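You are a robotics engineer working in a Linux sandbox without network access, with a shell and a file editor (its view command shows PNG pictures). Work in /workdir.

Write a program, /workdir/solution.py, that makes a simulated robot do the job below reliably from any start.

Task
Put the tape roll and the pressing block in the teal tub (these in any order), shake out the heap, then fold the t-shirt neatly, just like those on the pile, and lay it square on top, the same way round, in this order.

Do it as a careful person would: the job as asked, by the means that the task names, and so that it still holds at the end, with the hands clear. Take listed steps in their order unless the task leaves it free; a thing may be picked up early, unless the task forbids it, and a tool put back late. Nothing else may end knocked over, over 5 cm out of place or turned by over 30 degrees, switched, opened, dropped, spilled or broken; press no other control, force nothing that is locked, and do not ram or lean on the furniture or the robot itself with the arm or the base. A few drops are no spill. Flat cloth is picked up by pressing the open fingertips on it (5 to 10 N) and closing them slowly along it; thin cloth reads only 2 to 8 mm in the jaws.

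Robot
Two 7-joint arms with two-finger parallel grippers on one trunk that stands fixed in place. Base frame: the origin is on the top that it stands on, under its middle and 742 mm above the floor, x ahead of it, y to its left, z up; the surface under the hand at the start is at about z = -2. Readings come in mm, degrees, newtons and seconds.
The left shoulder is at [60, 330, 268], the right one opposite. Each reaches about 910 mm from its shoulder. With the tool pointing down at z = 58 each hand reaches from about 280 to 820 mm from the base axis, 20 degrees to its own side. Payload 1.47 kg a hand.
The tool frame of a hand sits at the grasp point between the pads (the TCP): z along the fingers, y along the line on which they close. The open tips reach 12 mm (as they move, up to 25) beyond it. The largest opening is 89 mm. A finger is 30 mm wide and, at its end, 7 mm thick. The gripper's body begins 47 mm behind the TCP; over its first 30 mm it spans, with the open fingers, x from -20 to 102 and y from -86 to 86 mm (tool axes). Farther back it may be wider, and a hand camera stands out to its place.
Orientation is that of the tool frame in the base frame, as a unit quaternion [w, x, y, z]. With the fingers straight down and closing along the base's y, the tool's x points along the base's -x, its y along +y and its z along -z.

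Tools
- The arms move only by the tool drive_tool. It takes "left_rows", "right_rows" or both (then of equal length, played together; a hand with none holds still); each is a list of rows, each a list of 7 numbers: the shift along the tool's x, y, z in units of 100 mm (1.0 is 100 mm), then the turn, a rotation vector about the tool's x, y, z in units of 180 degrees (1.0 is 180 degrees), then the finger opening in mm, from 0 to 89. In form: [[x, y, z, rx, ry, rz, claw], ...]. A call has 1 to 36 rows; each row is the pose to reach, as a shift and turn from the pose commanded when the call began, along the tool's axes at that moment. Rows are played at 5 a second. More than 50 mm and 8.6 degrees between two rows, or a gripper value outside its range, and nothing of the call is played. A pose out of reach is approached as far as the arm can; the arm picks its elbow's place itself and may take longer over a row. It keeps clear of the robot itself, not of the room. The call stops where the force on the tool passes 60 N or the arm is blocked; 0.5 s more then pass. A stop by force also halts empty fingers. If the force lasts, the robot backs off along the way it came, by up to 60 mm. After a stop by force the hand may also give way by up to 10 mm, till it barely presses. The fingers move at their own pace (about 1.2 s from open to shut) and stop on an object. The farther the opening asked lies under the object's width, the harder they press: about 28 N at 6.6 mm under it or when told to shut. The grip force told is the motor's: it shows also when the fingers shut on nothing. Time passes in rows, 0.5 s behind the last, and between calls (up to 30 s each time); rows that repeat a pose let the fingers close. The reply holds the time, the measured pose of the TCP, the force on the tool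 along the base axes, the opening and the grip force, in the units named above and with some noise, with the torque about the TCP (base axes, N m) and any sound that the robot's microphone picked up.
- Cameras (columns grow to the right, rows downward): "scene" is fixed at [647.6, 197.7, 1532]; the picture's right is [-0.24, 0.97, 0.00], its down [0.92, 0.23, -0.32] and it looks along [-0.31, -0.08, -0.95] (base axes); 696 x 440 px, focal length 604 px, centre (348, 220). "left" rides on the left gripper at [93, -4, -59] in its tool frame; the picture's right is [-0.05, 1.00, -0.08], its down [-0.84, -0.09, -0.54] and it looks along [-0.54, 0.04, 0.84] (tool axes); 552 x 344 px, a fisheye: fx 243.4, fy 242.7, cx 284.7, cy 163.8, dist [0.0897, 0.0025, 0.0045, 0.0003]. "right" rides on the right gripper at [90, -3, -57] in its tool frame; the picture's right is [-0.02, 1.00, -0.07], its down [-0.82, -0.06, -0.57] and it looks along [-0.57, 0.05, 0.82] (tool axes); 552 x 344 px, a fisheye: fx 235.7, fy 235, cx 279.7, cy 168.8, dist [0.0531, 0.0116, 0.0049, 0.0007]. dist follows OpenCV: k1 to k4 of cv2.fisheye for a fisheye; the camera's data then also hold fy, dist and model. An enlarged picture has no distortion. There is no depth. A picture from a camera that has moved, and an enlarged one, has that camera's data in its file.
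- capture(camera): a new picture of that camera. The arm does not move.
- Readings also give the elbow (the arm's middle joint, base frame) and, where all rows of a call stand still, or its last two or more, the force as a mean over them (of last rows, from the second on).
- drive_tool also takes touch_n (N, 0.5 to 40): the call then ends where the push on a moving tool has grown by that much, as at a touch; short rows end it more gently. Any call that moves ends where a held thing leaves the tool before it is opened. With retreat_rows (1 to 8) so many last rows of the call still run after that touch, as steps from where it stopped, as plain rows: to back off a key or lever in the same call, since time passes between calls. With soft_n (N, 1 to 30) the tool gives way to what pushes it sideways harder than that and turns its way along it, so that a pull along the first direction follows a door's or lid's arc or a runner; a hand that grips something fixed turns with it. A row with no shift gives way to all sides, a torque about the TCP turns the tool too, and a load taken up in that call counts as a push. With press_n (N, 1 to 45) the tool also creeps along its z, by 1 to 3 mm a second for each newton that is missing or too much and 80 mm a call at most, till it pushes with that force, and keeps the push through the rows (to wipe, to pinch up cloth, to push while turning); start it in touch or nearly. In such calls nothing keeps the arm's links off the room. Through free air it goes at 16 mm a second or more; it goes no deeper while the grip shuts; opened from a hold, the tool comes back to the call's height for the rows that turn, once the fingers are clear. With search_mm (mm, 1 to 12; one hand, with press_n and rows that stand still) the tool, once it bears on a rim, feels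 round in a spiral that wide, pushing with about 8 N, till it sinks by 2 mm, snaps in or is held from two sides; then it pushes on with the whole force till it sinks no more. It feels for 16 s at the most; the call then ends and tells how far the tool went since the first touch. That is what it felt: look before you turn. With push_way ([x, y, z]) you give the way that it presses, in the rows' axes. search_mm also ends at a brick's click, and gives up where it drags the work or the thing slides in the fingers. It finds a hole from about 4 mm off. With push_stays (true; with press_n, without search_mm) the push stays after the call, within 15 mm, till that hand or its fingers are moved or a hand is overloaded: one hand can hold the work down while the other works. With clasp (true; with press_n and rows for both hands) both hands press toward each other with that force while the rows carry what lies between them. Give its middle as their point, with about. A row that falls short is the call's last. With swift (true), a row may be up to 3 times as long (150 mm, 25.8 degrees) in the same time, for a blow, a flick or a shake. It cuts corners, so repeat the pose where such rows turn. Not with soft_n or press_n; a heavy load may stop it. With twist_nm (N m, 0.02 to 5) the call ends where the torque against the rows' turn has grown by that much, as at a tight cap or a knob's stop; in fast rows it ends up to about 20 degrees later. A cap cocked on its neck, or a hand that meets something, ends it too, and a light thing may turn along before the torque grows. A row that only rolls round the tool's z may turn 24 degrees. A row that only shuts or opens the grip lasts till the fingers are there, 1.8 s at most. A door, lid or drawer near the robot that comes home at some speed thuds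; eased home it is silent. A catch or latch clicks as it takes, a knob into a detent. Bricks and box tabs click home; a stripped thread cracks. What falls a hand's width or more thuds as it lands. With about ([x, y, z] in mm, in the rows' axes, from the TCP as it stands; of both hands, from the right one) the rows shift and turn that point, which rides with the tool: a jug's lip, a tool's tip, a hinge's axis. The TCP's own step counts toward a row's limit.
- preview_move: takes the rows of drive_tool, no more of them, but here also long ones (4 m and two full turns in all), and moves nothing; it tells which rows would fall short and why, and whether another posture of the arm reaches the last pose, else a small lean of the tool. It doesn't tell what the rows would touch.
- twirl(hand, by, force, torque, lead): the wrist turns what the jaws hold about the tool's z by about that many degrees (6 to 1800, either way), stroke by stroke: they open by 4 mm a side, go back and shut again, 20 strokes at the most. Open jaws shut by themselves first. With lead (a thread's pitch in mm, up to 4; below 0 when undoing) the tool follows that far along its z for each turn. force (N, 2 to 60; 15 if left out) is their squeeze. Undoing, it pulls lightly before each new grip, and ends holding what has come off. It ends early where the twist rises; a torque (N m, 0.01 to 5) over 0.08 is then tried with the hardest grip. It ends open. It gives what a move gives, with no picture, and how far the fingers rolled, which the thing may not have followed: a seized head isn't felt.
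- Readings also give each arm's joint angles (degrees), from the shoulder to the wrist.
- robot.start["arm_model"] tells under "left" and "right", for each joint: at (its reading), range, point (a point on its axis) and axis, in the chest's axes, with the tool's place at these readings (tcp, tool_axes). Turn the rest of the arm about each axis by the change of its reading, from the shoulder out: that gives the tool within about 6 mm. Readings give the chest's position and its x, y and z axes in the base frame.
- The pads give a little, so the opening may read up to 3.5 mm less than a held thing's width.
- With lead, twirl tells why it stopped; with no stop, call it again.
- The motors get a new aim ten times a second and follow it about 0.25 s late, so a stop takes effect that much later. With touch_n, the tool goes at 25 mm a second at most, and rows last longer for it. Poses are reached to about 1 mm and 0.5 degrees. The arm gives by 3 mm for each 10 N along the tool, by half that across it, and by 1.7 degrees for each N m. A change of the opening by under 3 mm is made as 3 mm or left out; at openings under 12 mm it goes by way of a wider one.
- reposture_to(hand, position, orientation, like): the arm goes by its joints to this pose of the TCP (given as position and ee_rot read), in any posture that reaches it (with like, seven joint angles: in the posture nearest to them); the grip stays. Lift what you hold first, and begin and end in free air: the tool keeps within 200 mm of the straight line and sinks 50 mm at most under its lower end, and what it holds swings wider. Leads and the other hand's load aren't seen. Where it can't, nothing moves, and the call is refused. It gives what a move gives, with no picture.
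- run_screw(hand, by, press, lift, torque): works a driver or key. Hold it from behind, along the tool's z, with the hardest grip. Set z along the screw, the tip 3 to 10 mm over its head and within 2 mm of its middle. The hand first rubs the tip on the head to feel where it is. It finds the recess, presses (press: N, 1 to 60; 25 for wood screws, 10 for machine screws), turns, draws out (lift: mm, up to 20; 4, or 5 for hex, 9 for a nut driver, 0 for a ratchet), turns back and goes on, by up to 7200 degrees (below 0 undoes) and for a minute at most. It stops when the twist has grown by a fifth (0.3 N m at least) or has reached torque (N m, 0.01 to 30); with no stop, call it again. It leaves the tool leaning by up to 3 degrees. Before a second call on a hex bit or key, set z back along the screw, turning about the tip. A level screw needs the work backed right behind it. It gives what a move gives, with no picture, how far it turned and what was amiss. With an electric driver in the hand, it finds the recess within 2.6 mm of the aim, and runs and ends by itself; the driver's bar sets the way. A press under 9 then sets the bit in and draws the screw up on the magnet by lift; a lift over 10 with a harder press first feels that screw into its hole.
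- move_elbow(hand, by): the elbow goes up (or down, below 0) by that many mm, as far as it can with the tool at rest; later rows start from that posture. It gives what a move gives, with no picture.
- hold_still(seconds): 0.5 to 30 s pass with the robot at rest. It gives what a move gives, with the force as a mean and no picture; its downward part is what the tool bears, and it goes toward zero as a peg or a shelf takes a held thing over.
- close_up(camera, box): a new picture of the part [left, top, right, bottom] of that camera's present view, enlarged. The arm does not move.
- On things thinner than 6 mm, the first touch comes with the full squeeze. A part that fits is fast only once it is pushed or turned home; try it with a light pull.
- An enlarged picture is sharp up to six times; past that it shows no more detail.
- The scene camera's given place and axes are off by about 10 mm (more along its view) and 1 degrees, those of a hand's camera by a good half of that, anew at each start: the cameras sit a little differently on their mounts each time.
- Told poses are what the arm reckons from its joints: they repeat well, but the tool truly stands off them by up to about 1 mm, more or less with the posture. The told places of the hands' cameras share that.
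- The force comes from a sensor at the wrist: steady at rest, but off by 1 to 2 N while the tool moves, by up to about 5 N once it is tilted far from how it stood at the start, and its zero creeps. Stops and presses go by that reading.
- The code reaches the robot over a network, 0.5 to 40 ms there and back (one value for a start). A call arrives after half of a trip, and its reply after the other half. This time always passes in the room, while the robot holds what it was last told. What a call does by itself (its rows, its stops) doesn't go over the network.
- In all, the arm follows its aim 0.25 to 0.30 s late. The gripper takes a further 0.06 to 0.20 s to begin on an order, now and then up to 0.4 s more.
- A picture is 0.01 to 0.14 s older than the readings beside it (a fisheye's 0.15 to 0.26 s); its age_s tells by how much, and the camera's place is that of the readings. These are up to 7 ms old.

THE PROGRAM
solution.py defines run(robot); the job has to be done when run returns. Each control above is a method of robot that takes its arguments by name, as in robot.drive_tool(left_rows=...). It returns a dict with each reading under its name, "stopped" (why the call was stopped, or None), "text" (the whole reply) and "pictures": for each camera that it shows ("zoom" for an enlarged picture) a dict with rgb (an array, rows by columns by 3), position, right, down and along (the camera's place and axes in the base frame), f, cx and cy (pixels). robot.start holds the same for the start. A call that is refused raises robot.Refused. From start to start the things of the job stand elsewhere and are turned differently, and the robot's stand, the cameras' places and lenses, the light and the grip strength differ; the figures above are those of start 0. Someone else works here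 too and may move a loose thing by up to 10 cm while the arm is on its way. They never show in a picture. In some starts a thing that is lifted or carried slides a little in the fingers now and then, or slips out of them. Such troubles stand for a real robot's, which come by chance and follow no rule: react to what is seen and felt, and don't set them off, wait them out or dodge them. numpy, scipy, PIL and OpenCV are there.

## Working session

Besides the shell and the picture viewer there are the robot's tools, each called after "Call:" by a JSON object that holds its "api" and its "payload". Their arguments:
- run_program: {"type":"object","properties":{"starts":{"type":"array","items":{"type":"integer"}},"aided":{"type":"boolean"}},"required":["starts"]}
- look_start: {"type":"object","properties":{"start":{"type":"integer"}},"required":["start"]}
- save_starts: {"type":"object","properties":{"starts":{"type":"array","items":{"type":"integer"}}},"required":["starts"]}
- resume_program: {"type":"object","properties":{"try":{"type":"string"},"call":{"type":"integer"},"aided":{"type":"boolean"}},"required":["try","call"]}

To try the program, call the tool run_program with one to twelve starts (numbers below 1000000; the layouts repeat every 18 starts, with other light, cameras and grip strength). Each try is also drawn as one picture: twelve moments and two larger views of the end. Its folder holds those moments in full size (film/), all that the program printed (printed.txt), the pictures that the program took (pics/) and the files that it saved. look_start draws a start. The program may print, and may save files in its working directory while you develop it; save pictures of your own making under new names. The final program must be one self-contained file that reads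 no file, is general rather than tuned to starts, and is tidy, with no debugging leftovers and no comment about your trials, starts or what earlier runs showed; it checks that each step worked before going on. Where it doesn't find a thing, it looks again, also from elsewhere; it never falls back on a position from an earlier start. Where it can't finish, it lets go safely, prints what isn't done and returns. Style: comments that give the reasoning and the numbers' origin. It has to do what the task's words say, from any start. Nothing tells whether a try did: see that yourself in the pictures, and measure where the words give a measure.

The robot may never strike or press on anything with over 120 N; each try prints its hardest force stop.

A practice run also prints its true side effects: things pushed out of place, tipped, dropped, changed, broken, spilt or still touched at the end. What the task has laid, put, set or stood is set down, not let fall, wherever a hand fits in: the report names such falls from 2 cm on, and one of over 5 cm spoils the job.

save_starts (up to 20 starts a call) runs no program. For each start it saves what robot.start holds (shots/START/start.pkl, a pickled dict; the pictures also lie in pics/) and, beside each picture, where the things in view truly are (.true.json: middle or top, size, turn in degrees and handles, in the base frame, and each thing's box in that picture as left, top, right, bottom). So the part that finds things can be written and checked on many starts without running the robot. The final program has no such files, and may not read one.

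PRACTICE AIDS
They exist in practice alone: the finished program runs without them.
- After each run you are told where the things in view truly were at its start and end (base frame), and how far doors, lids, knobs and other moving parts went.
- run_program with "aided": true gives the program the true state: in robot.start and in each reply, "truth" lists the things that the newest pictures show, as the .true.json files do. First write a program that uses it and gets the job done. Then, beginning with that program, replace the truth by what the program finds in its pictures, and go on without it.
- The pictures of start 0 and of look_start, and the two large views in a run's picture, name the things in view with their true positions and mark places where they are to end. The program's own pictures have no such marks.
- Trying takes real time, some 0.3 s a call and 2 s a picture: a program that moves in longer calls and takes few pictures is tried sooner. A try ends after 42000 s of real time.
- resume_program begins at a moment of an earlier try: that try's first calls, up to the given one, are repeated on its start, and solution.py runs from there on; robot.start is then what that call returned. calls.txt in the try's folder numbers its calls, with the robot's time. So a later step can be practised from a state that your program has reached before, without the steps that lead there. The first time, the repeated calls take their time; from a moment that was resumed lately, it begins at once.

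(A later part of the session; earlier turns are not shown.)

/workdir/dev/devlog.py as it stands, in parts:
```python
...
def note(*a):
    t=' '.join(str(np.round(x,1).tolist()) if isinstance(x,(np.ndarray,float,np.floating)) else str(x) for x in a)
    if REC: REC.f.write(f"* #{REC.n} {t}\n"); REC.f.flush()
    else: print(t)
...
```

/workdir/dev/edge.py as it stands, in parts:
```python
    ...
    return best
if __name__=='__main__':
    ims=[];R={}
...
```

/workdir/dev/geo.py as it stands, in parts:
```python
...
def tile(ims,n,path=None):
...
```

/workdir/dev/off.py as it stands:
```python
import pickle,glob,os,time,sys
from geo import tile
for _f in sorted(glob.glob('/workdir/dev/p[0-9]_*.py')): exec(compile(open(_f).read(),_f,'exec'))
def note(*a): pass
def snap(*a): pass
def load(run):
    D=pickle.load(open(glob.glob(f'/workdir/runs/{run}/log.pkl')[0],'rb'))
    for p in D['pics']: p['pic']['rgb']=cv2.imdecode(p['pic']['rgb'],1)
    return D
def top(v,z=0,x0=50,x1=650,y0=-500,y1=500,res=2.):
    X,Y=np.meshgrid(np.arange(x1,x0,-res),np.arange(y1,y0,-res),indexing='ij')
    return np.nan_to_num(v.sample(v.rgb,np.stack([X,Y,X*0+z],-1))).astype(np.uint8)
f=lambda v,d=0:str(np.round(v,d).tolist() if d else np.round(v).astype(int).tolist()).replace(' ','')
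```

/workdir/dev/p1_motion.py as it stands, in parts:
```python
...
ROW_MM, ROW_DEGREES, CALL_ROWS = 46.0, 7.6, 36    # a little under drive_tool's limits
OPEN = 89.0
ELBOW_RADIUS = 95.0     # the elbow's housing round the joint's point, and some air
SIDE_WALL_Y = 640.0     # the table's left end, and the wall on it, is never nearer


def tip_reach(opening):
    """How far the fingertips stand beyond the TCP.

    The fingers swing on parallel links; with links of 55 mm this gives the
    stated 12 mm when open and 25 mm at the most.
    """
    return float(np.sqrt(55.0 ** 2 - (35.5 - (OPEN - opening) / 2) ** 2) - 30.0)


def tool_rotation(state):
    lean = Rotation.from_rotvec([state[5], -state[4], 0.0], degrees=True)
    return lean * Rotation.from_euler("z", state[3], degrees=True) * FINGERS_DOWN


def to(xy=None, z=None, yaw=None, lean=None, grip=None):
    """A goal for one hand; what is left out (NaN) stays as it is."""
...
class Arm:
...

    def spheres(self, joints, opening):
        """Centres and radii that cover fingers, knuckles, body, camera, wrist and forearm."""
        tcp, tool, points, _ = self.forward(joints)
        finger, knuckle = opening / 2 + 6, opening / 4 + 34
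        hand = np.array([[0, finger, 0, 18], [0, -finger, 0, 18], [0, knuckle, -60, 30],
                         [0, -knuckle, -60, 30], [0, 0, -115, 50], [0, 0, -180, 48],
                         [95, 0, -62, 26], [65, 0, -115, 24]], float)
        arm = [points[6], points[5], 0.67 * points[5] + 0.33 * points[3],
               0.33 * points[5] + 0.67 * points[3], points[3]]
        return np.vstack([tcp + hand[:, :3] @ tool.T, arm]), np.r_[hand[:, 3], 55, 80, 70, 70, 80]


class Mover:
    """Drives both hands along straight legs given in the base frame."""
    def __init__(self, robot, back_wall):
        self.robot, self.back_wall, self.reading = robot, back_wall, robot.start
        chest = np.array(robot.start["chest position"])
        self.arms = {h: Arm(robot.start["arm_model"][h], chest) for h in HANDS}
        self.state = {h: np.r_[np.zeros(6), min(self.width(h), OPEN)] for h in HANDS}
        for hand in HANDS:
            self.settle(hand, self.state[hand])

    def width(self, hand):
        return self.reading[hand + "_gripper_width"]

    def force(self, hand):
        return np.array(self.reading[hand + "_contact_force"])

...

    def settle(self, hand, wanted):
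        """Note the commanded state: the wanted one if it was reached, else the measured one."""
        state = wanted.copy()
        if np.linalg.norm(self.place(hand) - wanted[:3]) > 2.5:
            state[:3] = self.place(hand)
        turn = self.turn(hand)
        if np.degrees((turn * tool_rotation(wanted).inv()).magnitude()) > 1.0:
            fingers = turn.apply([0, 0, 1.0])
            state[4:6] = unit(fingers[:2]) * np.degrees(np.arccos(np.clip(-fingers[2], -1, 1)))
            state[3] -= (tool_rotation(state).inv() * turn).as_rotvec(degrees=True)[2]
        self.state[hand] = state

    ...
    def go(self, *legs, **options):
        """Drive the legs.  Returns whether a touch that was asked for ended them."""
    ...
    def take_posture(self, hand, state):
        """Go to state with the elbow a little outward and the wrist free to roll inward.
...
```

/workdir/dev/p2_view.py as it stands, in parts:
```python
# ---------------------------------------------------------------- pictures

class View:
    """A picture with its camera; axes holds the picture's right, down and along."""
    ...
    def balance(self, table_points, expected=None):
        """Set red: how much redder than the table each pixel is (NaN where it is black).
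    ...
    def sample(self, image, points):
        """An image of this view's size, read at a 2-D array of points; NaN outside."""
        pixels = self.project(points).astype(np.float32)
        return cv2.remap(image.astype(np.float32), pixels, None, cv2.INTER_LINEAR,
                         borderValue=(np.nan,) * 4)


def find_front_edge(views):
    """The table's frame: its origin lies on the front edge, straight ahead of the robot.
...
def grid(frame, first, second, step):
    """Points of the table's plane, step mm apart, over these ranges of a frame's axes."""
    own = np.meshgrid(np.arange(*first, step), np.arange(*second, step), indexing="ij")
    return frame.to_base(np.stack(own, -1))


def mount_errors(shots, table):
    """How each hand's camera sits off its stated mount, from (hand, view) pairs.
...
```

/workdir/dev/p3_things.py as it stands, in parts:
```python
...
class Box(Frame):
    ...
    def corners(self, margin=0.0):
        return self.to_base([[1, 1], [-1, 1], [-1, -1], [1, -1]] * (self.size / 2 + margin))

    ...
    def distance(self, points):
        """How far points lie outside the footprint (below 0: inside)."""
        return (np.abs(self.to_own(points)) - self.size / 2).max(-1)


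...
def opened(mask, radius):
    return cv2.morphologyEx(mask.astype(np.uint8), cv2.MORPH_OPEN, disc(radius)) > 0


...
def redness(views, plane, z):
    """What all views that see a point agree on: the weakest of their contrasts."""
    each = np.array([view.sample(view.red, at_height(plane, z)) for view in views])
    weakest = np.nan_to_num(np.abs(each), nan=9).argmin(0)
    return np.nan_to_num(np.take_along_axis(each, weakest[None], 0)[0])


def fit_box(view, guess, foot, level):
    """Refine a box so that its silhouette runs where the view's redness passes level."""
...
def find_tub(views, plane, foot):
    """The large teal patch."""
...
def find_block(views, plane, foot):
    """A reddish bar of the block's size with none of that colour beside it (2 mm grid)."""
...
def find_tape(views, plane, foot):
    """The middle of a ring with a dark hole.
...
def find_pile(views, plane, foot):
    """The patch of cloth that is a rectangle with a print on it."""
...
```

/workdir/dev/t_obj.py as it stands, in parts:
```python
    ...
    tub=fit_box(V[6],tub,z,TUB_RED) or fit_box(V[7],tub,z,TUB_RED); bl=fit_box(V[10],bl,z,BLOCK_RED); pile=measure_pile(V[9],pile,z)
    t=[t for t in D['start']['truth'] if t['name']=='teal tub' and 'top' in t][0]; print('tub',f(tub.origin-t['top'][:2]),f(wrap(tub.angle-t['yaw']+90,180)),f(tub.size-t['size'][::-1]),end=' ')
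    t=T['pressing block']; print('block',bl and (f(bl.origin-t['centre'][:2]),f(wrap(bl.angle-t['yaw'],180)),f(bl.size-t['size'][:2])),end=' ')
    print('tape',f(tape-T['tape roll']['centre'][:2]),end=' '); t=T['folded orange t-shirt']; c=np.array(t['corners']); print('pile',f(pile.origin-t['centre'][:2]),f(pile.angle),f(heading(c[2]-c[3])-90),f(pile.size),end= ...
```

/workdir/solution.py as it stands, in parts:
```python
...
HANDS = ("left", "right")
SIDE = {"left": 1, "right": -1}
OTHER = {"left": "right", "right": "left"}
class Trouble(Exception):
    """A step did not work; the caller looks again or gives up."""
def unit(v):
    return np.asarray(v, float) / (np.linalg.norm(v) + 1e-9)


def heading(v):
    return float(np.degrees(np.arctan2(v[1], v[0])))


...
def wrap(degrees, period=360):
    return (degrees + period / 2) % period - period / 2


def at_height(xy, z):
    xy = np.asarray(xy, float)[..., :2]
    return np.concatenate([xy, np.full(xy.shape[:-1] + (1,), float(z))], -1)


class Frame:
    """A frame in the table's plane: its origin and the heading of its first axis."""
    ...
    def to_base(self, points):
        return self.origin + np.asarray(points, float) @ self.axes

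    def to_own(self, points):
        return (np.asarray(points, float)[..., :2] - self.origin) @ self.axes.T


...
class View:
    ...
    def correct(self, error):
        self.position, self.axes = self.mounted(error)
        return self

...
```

View /tmp/a.png

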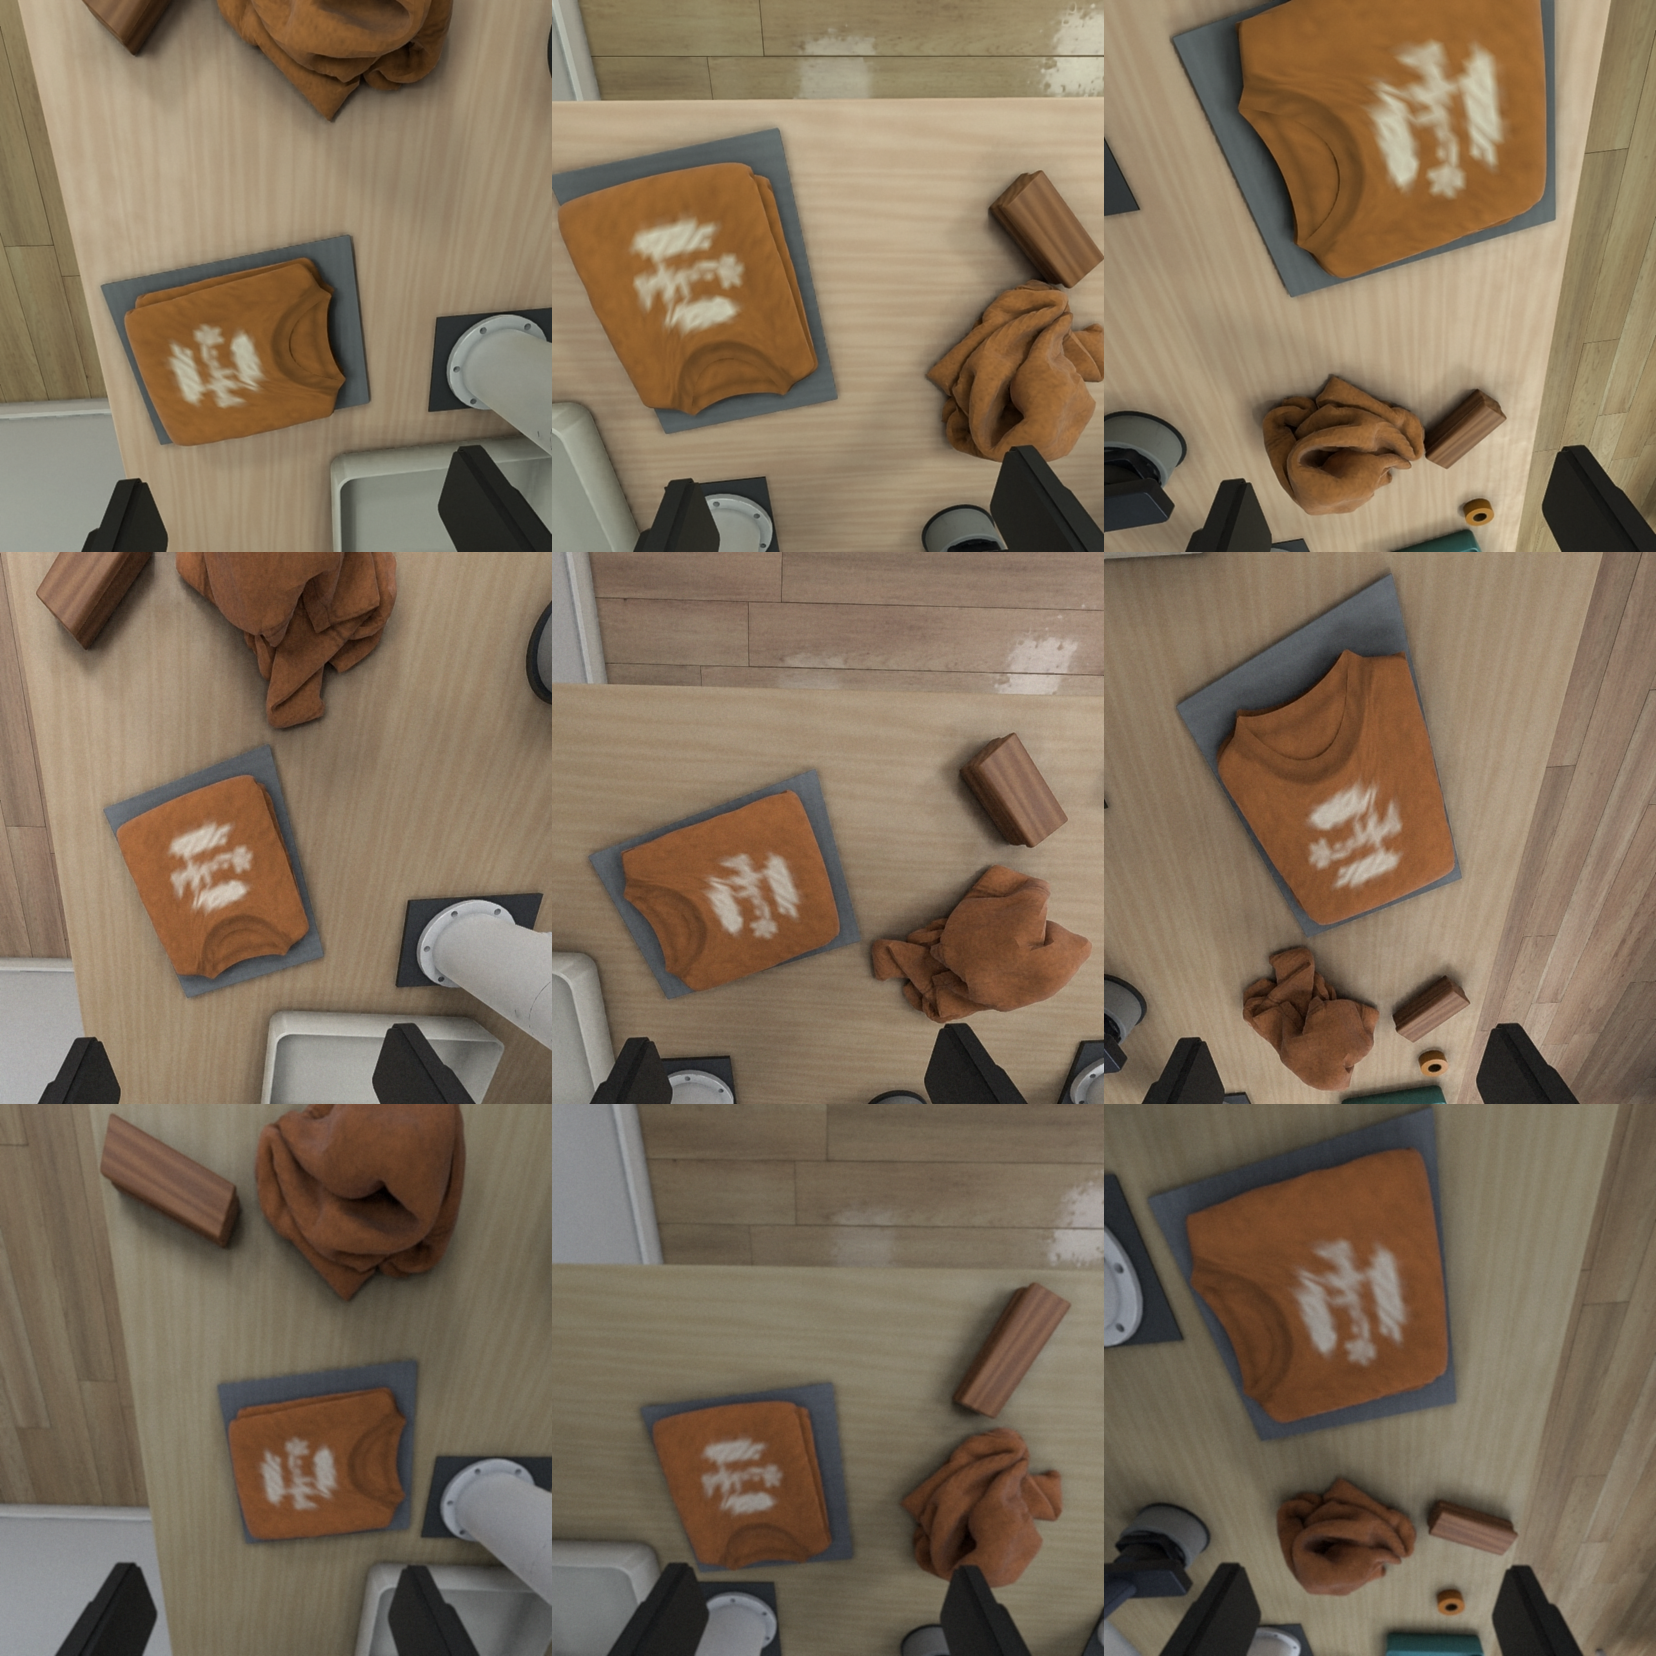

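```bash
cd /workdir/dev && cat kin.py edges.json; cat > lay.py <<'E'
from off import *
import json
def layout(s):
    S=pickle.load(open(f'/workdir/shots/{s}/start.pkl','rb'))
    T={}
    for fn in glob.glob(f'/workdir/shots/{s}/pics/*.true.json'):
        for t in json.load(open(fn))['things']:
            if t['name']=='folded orange t-shirt' and t['name'] in T and T[t['name']]['top_z']>t['top_z']: continue
            if t['name']=='teal tub' and 'top' not in t: continue
            T[t['name']]=t
    return S,T
if __name__=='__main__':
    ims=[];L={}
    for s in range(18):
        S,T=layout(s); table=find_front_edge([View(p) for p in S['pictures'].values()])
        L[s]=(table.origin,table.angle,T,{k:v for k,v in S.items() if k!='pictures'})
        im=top(View(S['pictures']['scene']),0,-100,700,-560,560,3.4).copy()
        P=lambda p:(int((560-p[1])/3.4),int((700-p[0])/3.4))
        for y in (330,-330):
            for r in (230,712): cv2.circle(im,P((60,y)),int(r/3.4),(0,0,255),1)
        c=np.array(T['folded orange t-shirt']['corners'])
        cv2.putText(im,f"{s} e{table.origin[0]:.0f}",(5,15),0,0.5,(255,255,0),1)
        ims.append(im)
    pickle.dump(L,open('layouts.pkl','wb'))
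    tile(ims,4,'/tmp/a.png'); print(json.dumps(S['arm_model']['right']))
E
python3 lay.py
```

```text
import numpy as np
from scipy.spatial.transform import Rotation as Rot
class Arm:
    def __init__(s,m,chest=(0,0,268)):
        s.at=np.radians(m['at']); s.lim=np.radians(m['range']); s.pt=np.array(m['point'])+chest; s.ax=np.array(m['axis']); s.ax/=np.linalg.norm(s.ax,axis=1)[:,None]
        s.tcp=np.array(m['tcp'])+chest; s.R=Rot.from_matrix(np.array(m['tool_axes']).T).as_matrix()
    def fk(s,q):
        Rs=Rot.from_rotvec(s.ax*(q-s.at)[:,None]).as_matrix(); R=np.eye(3); t=np.zeros(3); P=[];A=[]
        for i in range(7):
            p=R@s.pt[i]+t; P.append(p); A.append(R@s.ax[i]); R=R@Rs[i]; t=p-R@s.pt[i]
        return R@s.tcp+t,R@s.R,np.array(P),np.array(A)
    def ik(s,q,p,R,W=np.ones(7),n=4,null=None):
        q=q.copy()
        for k in range(n):
            t,M,P,A=s.fk(q); J=np.vstack([np.cross(A,t-P).T/1000,A.T]); e=np.r_[(p-t)/1000,Rot.from_matrix(R@M.T).as_rotvec()]
            Ji=(J*W).T@np.linalg.inv((J*W)@J.T+1e-5*np.eye(6)); dq=Ji@e
            if null is not None and k==0: dq+=(np.eye(7)-Ji@J)@null(q)
            q=np.clip(q+dq,s.lim[:,0],s.lim[:,1])
        return q
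{"0": [527.5, -2.0], "1": [587.5, 2.0], "2": [500.5, 2.0], "3": [599.5, -3.0], "4": [575.5, -2.5], "5": [575.5, -4.5], "6": [617.5, -4.0], "7": [545.5, -2.0], "8": [605.5, 4.5], "9": [569.5, 3.5], "10": [500.5, -6.0], "11": [536.5, -5.5], "12": [590.5, 3.0], "13": [593.5, 6.0], "14": [512.5, -2.5], "15": [581.5, 5.5], "16": [527.5, 3.5], "17": [605.5, 0.0]}{"at": [33.99, -10.13, 5.1, 106.53, 0.9, 83.61, -141.07], "range": [[-175.0, 175.0], [-116.0, 118.0], [-175.0, 175.0], [-3.0, 181.0], [-175.0, 175.0], [-95.0, 178.0], [-175.0, 175.0]], "point": [[60.0, -330.0, 0.0], [60.0, -330.0, 0.0], [17.3, -358.8, 288.5], [57.3, -326.2, 297.7], [328.1, -106.0, 336.3], [328.1, -106.0, 336.3], [387.2, -58.3, 239.2]], "axis": [[0.0, 0.0, 1.0], [-0.5591, 0.8291, 0.0], [-0.1459, -0.0984, 0.9844], [-0.6295, 0.7768, -0.0157], [0.7732, 0.6242, -0.112], [-0.6282, 0.778, -0.0001], [-0.0005, -0.0005, -1.0]], "slides": [false, false, false, false, false, false, false], "tcp": [387.1, -58.3, 89.5], "tool_axes": [[-1.0, 0.0002, 0.0005], [0.0002, 1.0, -0.0005], [-0.0005, -0.0005, -1.0]]}
```

View /tmp/a.png

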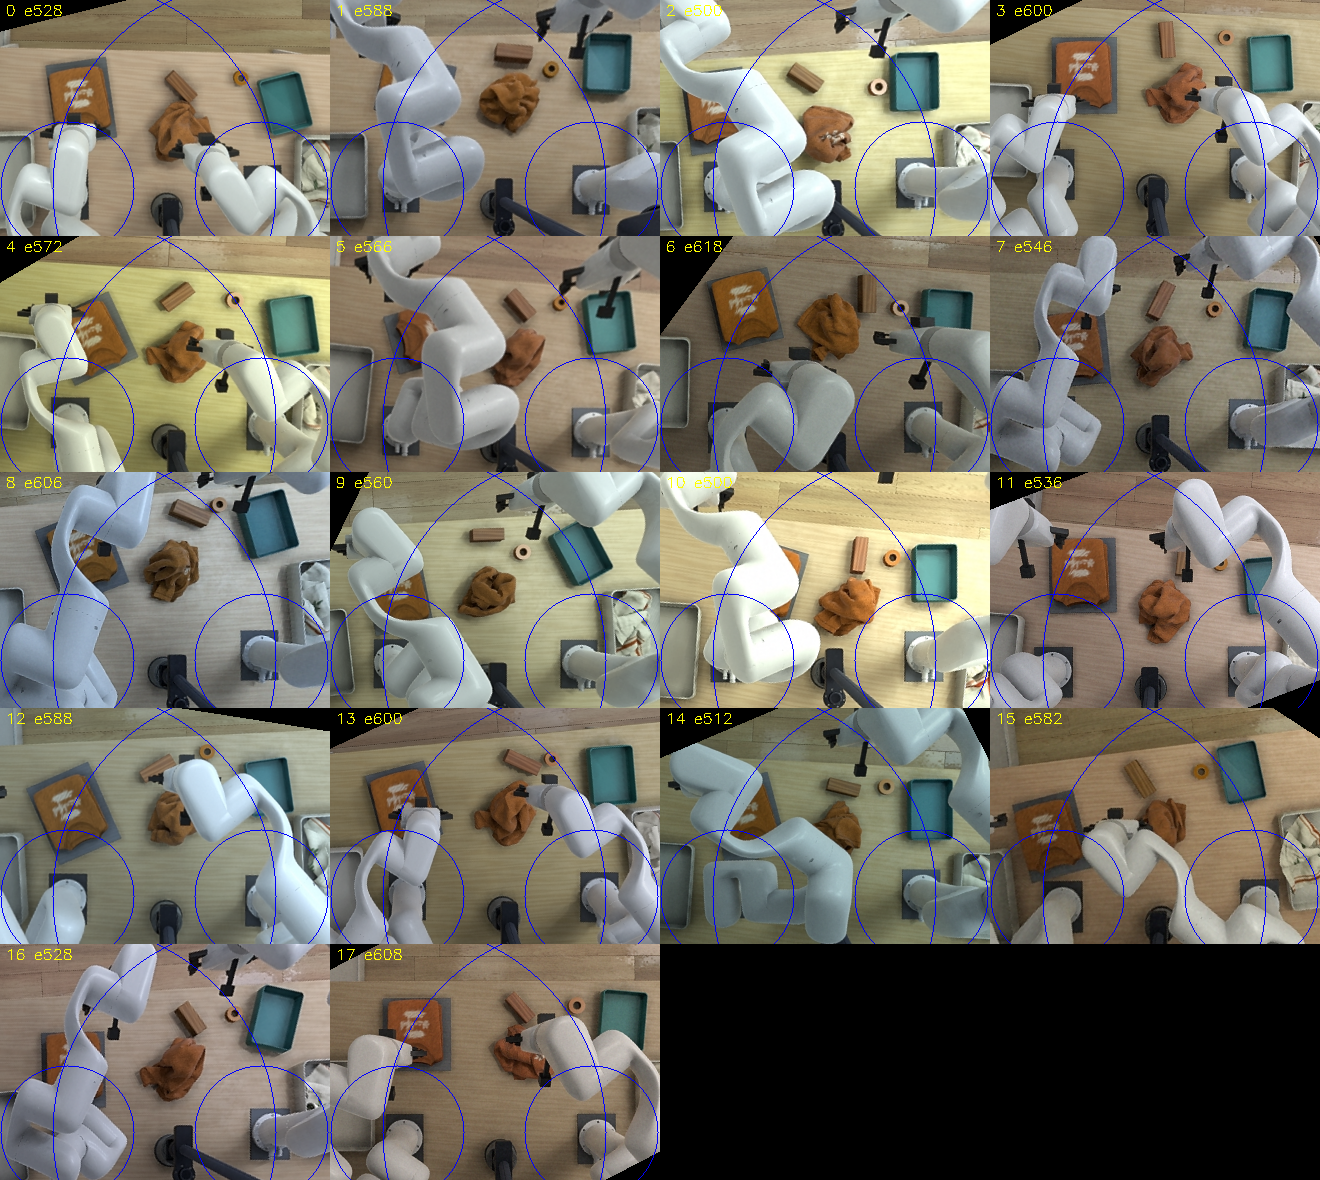

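```bash
cd /workdir/dev && python3 - <<'E'
s=open('p1_motion.py').read()
a=s.index('def tip_reach'); b=s.index('def tool_rotation')
s=s[:a]+s[b:]
s=s.replace('''OPEN = 89.0
''','''OPEN = 89.0
TIP = 24.0              # nearly shut fingers end this far beyond the TCP
CLEAR = 130.0           # empty fingertips travel this high, over all that stands on the table
PAUSE = {}              # a leg of one still row, as pictures are up to 0.26 s old
''')
s=s.replace('''    def spheres(self''','''    def lean(self, tips, room):
        """The least lean, along the line from the shoulder, that leaves the arm at ease.

        At ease, it is neither folded up nor stretched out, and the elbow goes
        back by room at the most.  The lengths are those of the arm's model.
        """
        upper, fore, hand, offset = 298.0, 351.0, 247.0 + TIP, 76.0
        out, leans = tips - self.points[0], np.radians(np.arange(-35, 46))
        ahead = np.linalg.norm(out[:2]) - hand * np.sin(leans) - offset * np.cos(leans)
        above = out[2] + hand * np.cos(leans) - offset * np.sin(leans)
        span = np.hypot(ahead, above)
        bend = np.arccos(np.clip((upper ** 2 + span ** 2 - fore ** 2) / (2 * upper * span), -1, 1))
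        back = -upper * np.cos(np.arctan2(above, ahead) + bend)
        strain = np.maximum([170 - span, span - 620, 110 - ahead, back - 160,
                             back * unit(out[:2])[0] - room], 0).sum(0)
        return unit(out[:2]) * np.degrees(leans[np.argmin(strain + np.abs(leans))])

    def spheres(self''')
s=s.replace('''    def settle(self''','''    def tips(self, hand):
        """Where the fingertips have been told to be."""
        return self.state[hand][:3] + tool_rotation(self.state[hand]).apply([0, 0, TIP])

    def tips_to(self, hand, xy, z, yaw=None, grip=None):
        """The goal that brings the fingertips there, leaning no more than the arm needs."""
        arm, tips = self.arms[hand], at_height(xy, z)
        room = self.back_wall.to_own(arm.points[0])[0] - ELBOW_RADIUS - 25
        lean = arm.lean(tips, room)
        tcp = tips - tool_rotation(np.r_[np.zeros(4), lean]).apply([0, 0, TIP])
        return to(tcp[:2], tcp[2], yaw, lean, grip)

    def yaws(self, hand, xy, closing):
        """The yaws at which the jaws close along this heading, within the wrist's range."""
        middle = heading(xy - self.arms[hand].points[0][:2]) + SIDE[hand] * 180
        first = middle + wrap(closing - 90 - middle, 180)
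        return [yaw for yaw in (first, first - 180, first + 180) if abs(yaw - middle) < 170]

    def ways(self, goals):
        """Ways through free air: together, one hand after the other, or via their own sides."""
        rise = {h: self.tips_to(h, self.tips(h), CLEAR) for h in goals if self.tips(h)[2] < CLEAR}
        start = [rise] if rise else []
        yield start + [goals]
        aside = {h: self.tips_to(h, [350, SIDE[h] * 260], 220, SIDE[h] * 200) for h in goals}
        for detour in ([], [aside]):
            for order in (HANDS, HANDS[::-1]):
                yield start + detour + [{h: goals[h]} for h in order if h in goals]

    def first_safe(self, plans):
        """The first of these lists of legs that can be driven."""
        objection = "no way to do it"
        for plan in plans:
            objection = self.objection(*plan)
            if not objection:
                return plan
            note('objection', objection)  #dev
        raise Trouble(objection)

    def travel(self, goals):
        self.go(*self.first_safe(self.ways(goals)), PAUSE)

    def settle(self''')
open('p1_motion.py','w').write(s)
E
cat > p4_bench.py <<'E'
# ---------------------------------------------------------------- the work place

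TABLE_DEPTH = 780.0             # from the front edge to the wall behind the robot
ZOOM_BOX = [130, 0, 430, 240]   # the part of a hand's picture that the fingers leave free


class Bench:
    """The table and what stands on it, as far as the cameras and a touch have told."""

    def __init__(self, robot):
        self.robot = robot
        self.table = find_front_edge([View(p) for p in robot.start["pictures"].values()])
        self.mover = Mover(robot, Frame(self.table.to_base([-TABLE_DEPTH, 0]), self.table.angle))
        self.plane = grid(self.table, (-520, 30), (-560, 520), 2)
        self.mounts = {h: np.zeros(6) for h in HANDS}
        self.wood, self.level = {}, 0.0
        self.tub = self.pile = None

    def lookouts(self):
        """Poses from which both hands see the table; the first looks straight down on it."""
        edge = self.table.origin[0]
        return [{h: to([edge - back, SIDE[h] * y], z, SIDE[h] * yaw, [ahead, SIDE[h] * out], OPEN)
                 for h in HANDS}
                for back, y, z, yaw, ahead, out in ((180, 150, 430, 0, -20, 0),
                                                    (190, 230, 330, 90, 0, -12),
                                                    (160, 170, 300, 180, 10, 0),
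                                                    (190, 200, 300, 265, 0, 0))]

    def look(self, hand, enlarged=False):
        if enlarged:
            picture = self.robot.close_up(camera=hand, box=ZOOM_BOX)["pictures"]["zoom"]
        else:
            picture = self.robot.capture(camera=hand)["pictures"][hand]
        wood = at_height(grid(self.table, (-600, -10), (-450, 450), 8), self.level)
        view = View(picture).correct(self.mounts[hand])
        view.balance(wood, self.wood.get((hand, enlarged)))
        self.wood.setdefault((hand, enlarged), view.wood)
        return view

    def search(self, finder, what, enlarged=False):
        """What finder makes of the table, from the first lookout that shows it."""
        for lookout in self.lookouts():
            self.mover.travel(lookout)
            found = finder([self.look(h, enlarged) for h in HANDS], self.plane, self.level)
            if found is not None:
                return found
        raise Trouble(f"the {what} is not to be seen")

    def over(self, hand, xy, height, yaw=None, grip=None):
        """The goal with the fingertips this high over the table."""
        return self.mover.tips_to(hand, xy, self.level + height, yaw, grip)

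    def get_ready(self):
        """Take a safe posture, calibrate the cameras and feel for the table."""
        first = self.lookouts()[0]
        self.mover.go({"right": first["right"]})
        for hand in HANDS[::-1]:
            self.mover.take_posture(hand, first[hand])
        self.mover.travel(first)
        wide = {h: self.look(h) for h in HANDS}
        shots = []
        for lookout in self.lookouts():
            self.mover.travel(lookout)
            shots += [(h, self.look(h, enlarged=True)) for h in HANDS]
        self.mounts = mount_errors(shots, self.table)
        wide = [wide[h].correct(self.mounts[h]) for h in HANDS]
        self.feel_table(wide)
        self.tub = find_tub(wide, self.plane, self.level) or self.search(find_tub, "tub")
        self.pile = find_pile(wide, self.plane, self.level) or self.search(find_pile, "pile")

    def feel_table(self, views):
        """Touch the middle of the largest bare patch that a hand reaches upright."""
        own = self.table.to_own(self.plane)
        taken = opened(np.abs(redness(views, self.plane, 15)) > BLOCK_RED, 2)
        room = ndimage.distance_transform_edt(~taken)
        room[(own[..., 0] > -45) | (own[..., 0] < -380) | (np.abs(self.plane[..., 1]) > 200)] = 0
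        spot = self.plane[np.unravel_index(room.argmax(), room.shape)]
        hand = "left" if spot[1] > 0 else "right"
        if self.over(hand, spot, 0)[4:6].any():
            hand = OTHER[hand]
        # The camera goes to the side that is away from the heap in the table's middle.
        yaw = SIDE[hand] * 170 + np.clip(wrap(heading(self.table.to_base([-230, -50]) - spot)
                                              - SIDE[hand] * 170), -100, 100)
        self.mover.travel({hand: self.over(hand, spot, CLEAR, yaw, 0), **self.aside(OTHER[hand])})
        self.mover.go({hand: self.over(hand, spot, 25)})
        if not self.mover.go({hand: self.over(hand, spot, -20), "step": 3}, touch_n=3):
            raise Trouble("the table is not where it should be")
        # The arm gives by 0.3 mm a newton; what it still presses with is added back.
        self.level = self.mover.place(hand)[2] - TIP
        note('level', self.level, self.mover.force(hand), self.robot.things['tape roll']['foot_top_z'][0] if self.robot.things else 0)  #dev

    def aside(self, hand):
        """The goal that takes an idle hand out of the other's way."""
        place = [self.table.origin[0] - 170, SIDE[hand] * 340]
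        return {hand: self.over(hand, place, 230, SIDE[hand] * 250)}


E
cat > p5_tub.py <<'E'
# ---------------------------------------------------------------- into the tub

CARRY = TUB_HEIGHT + 6      # a carried thing just clears the rim, so a slip is no long fall


class Stower:
    """Puts the block along one side of the tub, and the tape in the lane beside it."""

    hand = "right"

    def __init__(self, bench):
        self.bench, self.mover = bench, bench.mover

    def move(self, xy, height, yaw=None, grip=None, **leg):
        return {self.hand: self.bench.over(self.hand, xy, height, yaw, grip), **leg}

    def look_from_above(self, xy, height, yaw, grip=None):
        self.mover.travel({**self.move(xy, height, yaw, grip), **self.bench.aside(OTHER[self.hand])})
        return self.bench.look(self.hand)

    def see_tub(self, yaw):
        """Look down on the tub, follow it if it has been moved, and measure it."""
        bench = self.bench
        for _ in range(3):
            view = self.look_from_above(bench.tub.origin, 200, yaw)
            rough = find_tub([view], bench.plane, bench.level)
            fitted = fit_box(view, rough or bench.tub, bench.level, TUB_RED)
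            if fitted:
                bench.tub = fitted
                note('tub', fitted.origin, fitted.angle, fitted.size)  #dev
                return view
            bench.tub = bench.search(find_tub, "tub")
        raise Trouble("the tub can't be made out")

    def contents(self):
        """The block and the tape, or None for each that isn't in the tub."""
        view, tub = self.see_tub(-180), self.bench.tub
        plane = grid(tub, (-170, 170), (-140, 140), 2)
        inside = np.where(tub.distance(plane)[..., None] < 0, plane, np.nan)
        block = find_block([view], plane, self.bench.level + TUB_FLOOR)
        if block:
            block = fit_box(view, block, self.bench.level + TUB_FLOOR, BLOCK_RED) or block
        tape = find_tape([view], plane, self.bench.level + TUB_FLOOR)
        return (block if block and tub.distance(block.origin) < -15 else None,
                tape if tape is not None and tub.distance(tape) < -15 else None)

    def grasp(self, xy, yaw, top, height, widths):
        """Close on a thing with the fingertips at this height, and lift it."""
        self.mover.go(self.move(xy, top + 25, yaw, widths[1] + 14), PAUSE)
        # The wide jaws are shorter than shut ones, so they have passed its top when this ends.
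        if self.mover.go(self.move(xy, height), touch_n=6):
            raise Trouble("the fingers came down on something")
        self.mover.go({self.hand: to(grip=0)})
        self.mover.go(self.move(xy, height + CARRY, step=25))
        if not widths[0] < self.mover.width(self.hand) < widths[1]:
            raise Trouble("the grasp missed")

    def set_down(self, entry, place, yaw, height):
        """Lower the held thing into the tub at entry, shift it to place and let go."""
        mover, floor = self.mover, height + TUB_FLOOR
        mover.go(self.move(entry, height + CARRY, yaw, step=30))
        if mover.go(self.move(entry, floor + 7), touch_n=5) \
                and mover.tips(self.hand)[2] > self.bench.level + floor + 16:
            raise Trouble("something is in the way in the tub")
        if np.linalg.norm(place - entry) > 2:
            mover.go(self.move(place, mover.tips(self.hand)[2] - self.bench.level), touch_n=4)
        mover.go(self.move(mover.tips(self.hand), floor - 6, step=2), touch_n=3)
        note('down', mover.tips(self.hand)[2] - self.bench.level - height, mover.force(self.hand))  #dev
        mover.go({self.hand: to(grip=mover.width(self.hand) + 10)})
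        mover.go(self.move(mover.tips(self.hand), TUB_HEIGHT + 25, step=15))

    def stow_block(self, tape):
        bench = self.bench
        block = bench.search(find_block, "block")
        for _ in range(3):      # until a look from close by finds it where the last one did
            before, yaw = block.origin, wrap(block.angle, 180) - 180
            view = self.look_from_above(block.origin, 110, yaw, OPEN)
            block = find_block([view], grid(block, (-190, 190), (-190, 190), 2), bench.level)
            block = block and (fit_box(view, block, bench.level, BLOCK_RED) or block)
            if not block:
                raise Trouble("the block is no longer there")
            if np.linalg.norm(block.origin - before) < 15:
                break
        note('block', block.origin, block.angle, block.size)  #dev
        self.grasp(block.origin, yaw + wrap(block.angle - yaw, 180), BLOCK_HEIGHT, 17, (33, 52))
        tub = self.check_tub()
        # 14 mm stay between block and wall, for the finger and its opening.
        shift = tub.size[1] / 2 - TUB_WALL / 2 - self.mover.width(self.hand) / 2 - 14
        side = -1 if tape is None else -np.sign(tub.to_own(tape)[1])
        place = tub.to_base([0, side * shift])
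        self.set_down(tub.origin if tape is None else place, place, wrap(tub.angle, 180) - 180, 17)

    def stow_tape(self, block):
        bench = self.bench
        tape = bench.search(find_tape, "tape", enlarged=True)
        yaw = wrap(bench.tub.angle, 180) - 90
        for _ in range(3):
            before, view = tape, self.look_from_above(tape, 110, yaw - 180, OPEN)
            tape = find_tape([view], grid(Frame(tape, 0), (-150, 150), (-150, 150), 2), bench.level)
            if tape is None:
                raise Trouble("the tape is no longer there")
            if np.linalg.norm(tape - before) < 15:
                break
        note('tape', tape)  #dev
        self.grasp(tape, yaw - 180, TAPE_HEIGHT, 2, (38, 62))
        tub = self.check_tub()
        side = -np.sign(tub.to_own(block.origin)[1])
        lane = (side * tub.to_own(block.corners())[:, 1]).max(), (tub.size[1] - TUB_WALL) / 2
        place = tub.to_base([0, side * np.mean(lane)])
        note('lane', lane)  #dev
        self.set_down(place, place, wrap(tub.angle, 180) - 270, 2)

    def check_tub(self):
        """The tub as the idle hand sees it now, if it has been moved since it was measured."""
        bench, idle = self.bench, OTHER[self.hand]
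        seen = find_tub([bench.look(idle)], bench.plane, bench.level)
        note('check tub', seen and (seen.origin - bench.tub.origin, seen.size))  #dev
        return bench.tub

    def put_back(self):
        """Set down on the bare table whatever is still in the jaws, and open them."""
        mover = self.mover
        if mover.state[self.hand][6] == 0 and mover.width(self.hand) > 12:
            bare = self.bench.table.to_base([-70, self.bench.tub.origin[1] + 190])
            high = min(mover.tips(self.hand)[2] - self.bench.level + CARRY, CARRY + 25)
            mover.go(self.move(mover.tips(self.hand), high), self.move(bare, high, step=30))
            mover.go(self.move(bare, 0), touch_n=4)
        mover.go({self.hand: to(grip=min(mover.width(self.hand) + 15, OPEN))})

    def stow_both(self):
        for _ in range(8):
            try:
                block, tape = self.contents()
                if block is None:
                    self.stow_block(tape)
                elif tape is None:
                    self.stow_tape(block)
                else:
                    return
            except Trouble as trouble:
                print("Trying again at the tub:", trouble)
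                self.put_back()
        raise Trouble("the tape and the block are not both in the tub")


E
sed -i '/inside = np.where(tub.distance/d' p5_tub.py
cat > e6.py <<'E'
def run(robot):
    b=Bench(robot); b.get_ready(); Stower(b).stow_both(); note('done')
E
cat > build.sh <<'E'
#!/bin/sh
cd /workdir/dev; cat p[0-8]_*.py $1 devlog.py > ../solution.py; python3 -m py_compile ../solution.py
E
chmod +x build.sh; ./build.sh e6.py
```

```text
(no output)
```

```bash
cd /workdir/dev && python3 - <<'E'
s=open('p5_tub.py').read()
a=s.index('    def check_tub'); b=s.index('    def put_back')
s=s[:a]+'''    def check_tub(self):
        """Make sure, from just over it, that the tub is still where it was measured."""
        bench, view = self.bench, self.bench.look(self.hand)
        red = view.sample(view.red, at_height(bench.plane, bench.level + TUB_HEIGHT))
        outside = bench.tub.distance(bench.plane)
        wrong = (red < TUB_RED) & (outside > 22) | (np.abs(red) < 0.04) & (outside < -15)
        note('check tub', opened(wrong, 2).sum())  #dev
        if opened(wrong, 2).sum() > 250:
            raise Trouble("the tub has been moved")

'''+s[b:]
s=s.replace("tub = self.check_tub()","tub = bench.tub")
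s=s.replace("""yaw, step=30))
        if mover.go(self.move(entry, floor + 7)""","""yaw, step=30), PAUSE)
        self.check_tub()
        if mover.go(self.move(entry, floor + 7)""")
open('p5_tub.py','w').write(s)
E
./build.sh e6.py
```

```text
(no output)
```

Call:
{"api": "run_program", "payload": {"starts": [2,6,9,10], "aided": true}}

```text
start 2: the program ran to its end; ended at 32 s after 20 calls; force stops 0; side effects: none; picture: runs/009_start2/film.png
truly, at the start (base frame, mm): tape roll middle [380.0, -198.0, 6.0], turned -97.0 degrees; teal tub top [392.0, -315.0, 0.0], turned 90.0 degrees; pressing block middle [413.0, 49.0, 14.0], turned 56.0 degrees; orange t-shirt middle [220.0, -13.0, 25.0], its own corners (two of the hem, then the upper outer ends) [[254.0, -2.0, -3.0], [238.0, 9.0, -3.0], [157.0, -71.0, -4.0], [291.0, -8.0, -4.0]], the middle of its top edge [204.0, -79.0, 0.0], 21% lying open; folded orange t-shirt middle [314.0, 351.0, 33.0]; folded orange t-shirt middle [310.0, 344.0, 13.0]; shirt board middle [310.0, 344.0, -1.0], turned 97.0 degrees
truly, at the end (base frame, mm): tape roll middle [380.0, -198.0, 6.0], turned -97.0 degrees; teal tub top [392.0, -315.0, 0.0], turned 90.0 degrees; pressing block middle [413.0, 49.0, 14.0], turned 56.0 degrees; orange t-shirt middle [220.0, -13.0, 25.0], its own corners (two of the hem, then the upper outer ends) [[254.0, -2.0, -3.0], [238.0, 9.0, -3.0], [157.0, -71.0, -4.0], [291.0, -8.0, -4.0]], the middle of its top edge [204.0, -79.0, 0.0], 21% lying open; folded orange t-shirt middle [314.0, 351.0, 33.0]; folded orange t-shirt middle [310.0, 344.0, 13.0]; shirt board middle [310.0, 344.0, -1.0], turned 97.0 degrees; shirt basket middle [61.0, 582.0, 23.0], turned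 2.0 degrees
^^^^
  File "solution.py", line 733, in feel_table
    self.mover.go({hand: self.over(hand, spot, 25)})
    ~~~~~~~~~~~~~^^^^^^^^^^^^^^^^^^^^^^^^^^^^^^^^^^^
  File "solution.py", line 301, in go
    raise Trouble(f"a move fell short by {short:.0f} mm")
<run_path>.Trouble: a move fell short by 80 mm

start 6: the program ran to its end; ended at 74 s after 46 calls; force stops 0; side effects: the hand isn't clear of clapper; picture: runs/009_start6/film.png
truly, at the start (base frame, mm): tape roll middle [455.0, -245.0, 10.0], turned -120.0 degrees; teal tub top [411.0, -389.0, 4.0], turned 86.0 degrees; pressing block middle [502.0, -133.0, 19.0], turned 0.0 degrees; orange t-shirt middle [389.0, -25.0, 27.0], its own corners (two of the hem, then the upper outer ends) [[481.0, -15.0, 9.0], [398.0, -18.0, 1.0], [291.0, 27.0, 1.0], [467.0, -46.0, 1.0]], the middle of its top edge [311.0, -44.0, 4.0], 22% lying open; folded orange t-shirt middle [454.0, 275.0, 37.0]; folded orange t-shirt middle [450.0, 267.0, 17.0]; shirt board middle [450.0, 268.0, 4.0], turned 103.0 degrees; teal tub middle [411.0, -389.0, 20.0], turned 86.0 degrees
truly, at the end (base frame, mm): tape roll middle [455.0, -245.0, 10.0], turned -120.0 degrees; teal tub top [410.0, -405.0, 4.0], turned 86.0 degrees; pressing block middle [405.0, -432.0, 23.0], turned -5.0 degrees; orange t-shirt middle [389.0, -25.0, 27.0], its own corners (two of the hem, then the upper outer ends) [[481.0, -15.0, 9.0], [398.0, -18.0, 1.0], [291.0, 27.0, 1.0], [467.0, -46.0, 1.0]], the middle of its top edge [311.0, -44.0, 4.0], 22% lying open; teal tub middle [410.0, -405.0, 20.0], turned 86.0 degrees; folded orange t-shirt middle [454.0, 275.0, 37.0]; folded orange t-shirt middle [450.0, 267.0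, 17.0]; shirt board middle [450.0, 268.0, 4.0], turned 103.0 degrees; tea towel middle [156.0, -538.0, 22.0], its own corners [[32.0, -524.0, 5.0], [144.0, -606.0, 5.0], [253.0, -524.0, 5.0], [72.0, -466.0, 5.0]], 24% lying open; towel basket middle [138.0, -561.0, 29.0], turned -4.0 degrees; shirt basket middle [219.0, 560.0, 29.0], turned -1.0 degrees
Trying again at the tub: the right arm can't reach [ 407. -419.   60. -184.]
Trying again at the tub: the right arm can't reach [ 407. -419.   82. -184.]
Trying again at the tub: the right arm can't reach [ 407. -419.   82. -184.]
Trying again at the tub: the right arm can't reach [ 407. -419.   82. -184.]
Trying again at the tub: the right arm can't reach [ 407. -419.   82. -184.]
Trying again at the tub: the right arm can't reach [ 407. -419.   82. -184.]
Trying again at the tub: the right arm can't reach [ 407. -419.   82. -184.]
Trying again at the tub: the right arm can't reach [ 407. -419.   82. -184.]
nch(robot); b.get_ready(); Stower(b).stow_both(); note('done')
                                   ~~~~~~~~~~~~~~~~~~~^^
  File "solution.py", line 891, in stow_both
    raise Trouble("the tape and the block are not both in the tub")
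<run_path>.Trouble: the tape and the block are not both in the tub

start 9: the program ran to its end; ended at 111 s after 58 calls; force stops 0; side effects: none; picture: runs/009_start9/film.png
truly, at the start (base frame, mm): tape roll middle [445.0, -121.0, 6.0], turned -76.0 degrees; teal tub top [444.0, -317.0, 0.0], turned 119.0 degrees; pressing block middle [502.0, 6.0, 15.0], turned 92.0 degrees; orange t-shirt middle [298.0, -1.0, 28.0], its own corners (two of the hem, then the upper outer ends) [[278.0, 50.0, -2.0], [321.0, 3.0, -2.0], [303.0, -92.0, -3.0], [246.0, 91.0, -3.0]], the middle of its top edge [311.0, -64.0, 16.0], 17% lying open; folded orange t-shirt middle [294.0, 317.0, 34.0]; folded orange t-shirt middle [290.0, 310.0, 14.0]; shirt board middle [290.0, 310.0, 0.0], turned 102.0 degrees; teal tub middle [444.0, -317.0, 17.0], turned 119.0 degrees
truly, at the end (base frame, mm): tape roll middle [425.0, -301.0, 11.0], turned -77.0 degrees; teal tub top [440.0, -331.0, 0.0], turned 117.0 degrees; pressing block middle [459.0, -342.0, 19.0], turned -152.0 degrees; orange t-shirt middle [298.0, -1.0, 28.0], its own corners (two of the hem, then the upper outer ends) [[278.0, 50.0, -2.0], [321.0, 3.0, -2.0], [303.0, -92.0, -3.0], [246.0, 91.0, -3.0]], the middle of its top edge [311.0, -64.0, 16.0], 17% lying open; teal tub middle [440.0, -331.0, 17.0], turned 117.0 degrees; folded orange t-shirt middle [294.0, 317.0, 34.0]; folded orange t-shirt middle [290.0, 310.0, 14.0]; shirt board middle [290.0, 310.0, 0.0], turned 102.0 degrees; tea towel middle [195.0, -505.0, 19.0], its own corners [[69.0, -516.0, 1.0], [192.0, -558.0, 1.0], [285.0, -477.0, 1.0], [71.0, -447.0, 1.0]], 27% lying open; towel basket middle [177.0, -527.0, 23.0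], turned 4.0 degrees

start 10: the program ran to its end; ended at 246 s after 125 calls; force stops 0; side effects: none; picture: runs/009_start10/film.png
truly, at the start (base frame, mm): tape roll middle [383.0, -216.0, 5.0], turned -123.0 degrees; teal tub top [328.0, -351.0, -2.0], turned 90.0 degrees; pressing block middle [390.0, -104.0, 12.0], turned 174.0 degrees; orange t-shirt middle [221.0, -76.0, 26.0], its own corners (two of the hem, then the upper outer ends) [[300.0, -79.0, -4.0], [227.0, -81.0, -4.0], [182.0, 27.0, -4.0], [268.0, -158.0, -4.0]], the middle of its top edge [140.0, -45.0, 0.0], 20% lying open; folded orange t-shirt middle [307.0, 203.0, 32.0]; folded orange t-shirt middle [299.0, 199.0, 12.0]; shirt board middle [300.0, 199.0, -2.0], turned 73.0 degrees
truly, at the end (base frame, mm): tape roll middle [383.0, -216.0, 5.0], turned -123.0 degrees; teal tub top [328.0, -354.0, -2.0], turned 90.0 degrees; pressing block middle [329.0, -382.0, 16.0], turned -180.0 degrees; orange t-shirt middle [221.0, -76.0, 26.0], its own corners (two of the hem, then the upper outer ends) [[300.0, -79.0, -4.0], [227.0, -81.0, -4.0], [182.0, 27.0, -4.0], [268.0, -158.0, -4.0]], the middle of its top edge [140.0, -45.0, 0.0], 20% lying open; teal tub middle [328.0, -354.0, 14.0], turned 90.0 degrees; folded orange t-shirt middle [318.0, 196.0, 30.0]; folded orange t-shirt middle [303.0, 197.0, 11.0]; shirt board middle [300.0, 199.0, -2.0], turned 73.0 degrees; tea towel middle [36.0, -534.0, 19.0], its own corners [[-88.0, -532.0, 0.0], [10.0, -598.0, 0.0], [158.0, -530.0, 0.0], [-75.0, -450.0, 0.0]], 24% lying open; towel basket middle [18.0, -560.0, 22.0], turned -6.0 degrees; shirt basket middle [76.0, 552.0, 22.0], turned -4.0 degrees
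Trying again at the tub: the grasp missed
Trying again at the tub: the block is no longer there
Trying again at the tub: the block is no longer there
Trying again at the tub: the fingers came down on something
Trying again at the tub: the right arm can't reach [ 347.   89.  130. -186.]
Trying again at the tub: the block is no longer there
Trying again at the tub: the block is no longer there
nch(robot); b.get_ready(); Stower(b).stow_both(); note('done')
                                   ~~~~~~~~~~~~~~~~~~~^^
  File "solution.py", line 891, in stow_both
    raise Trouble("the tape and the block are not both in the tub")
<run_path>.Trouble: the tape and the block are not both in the tub
```

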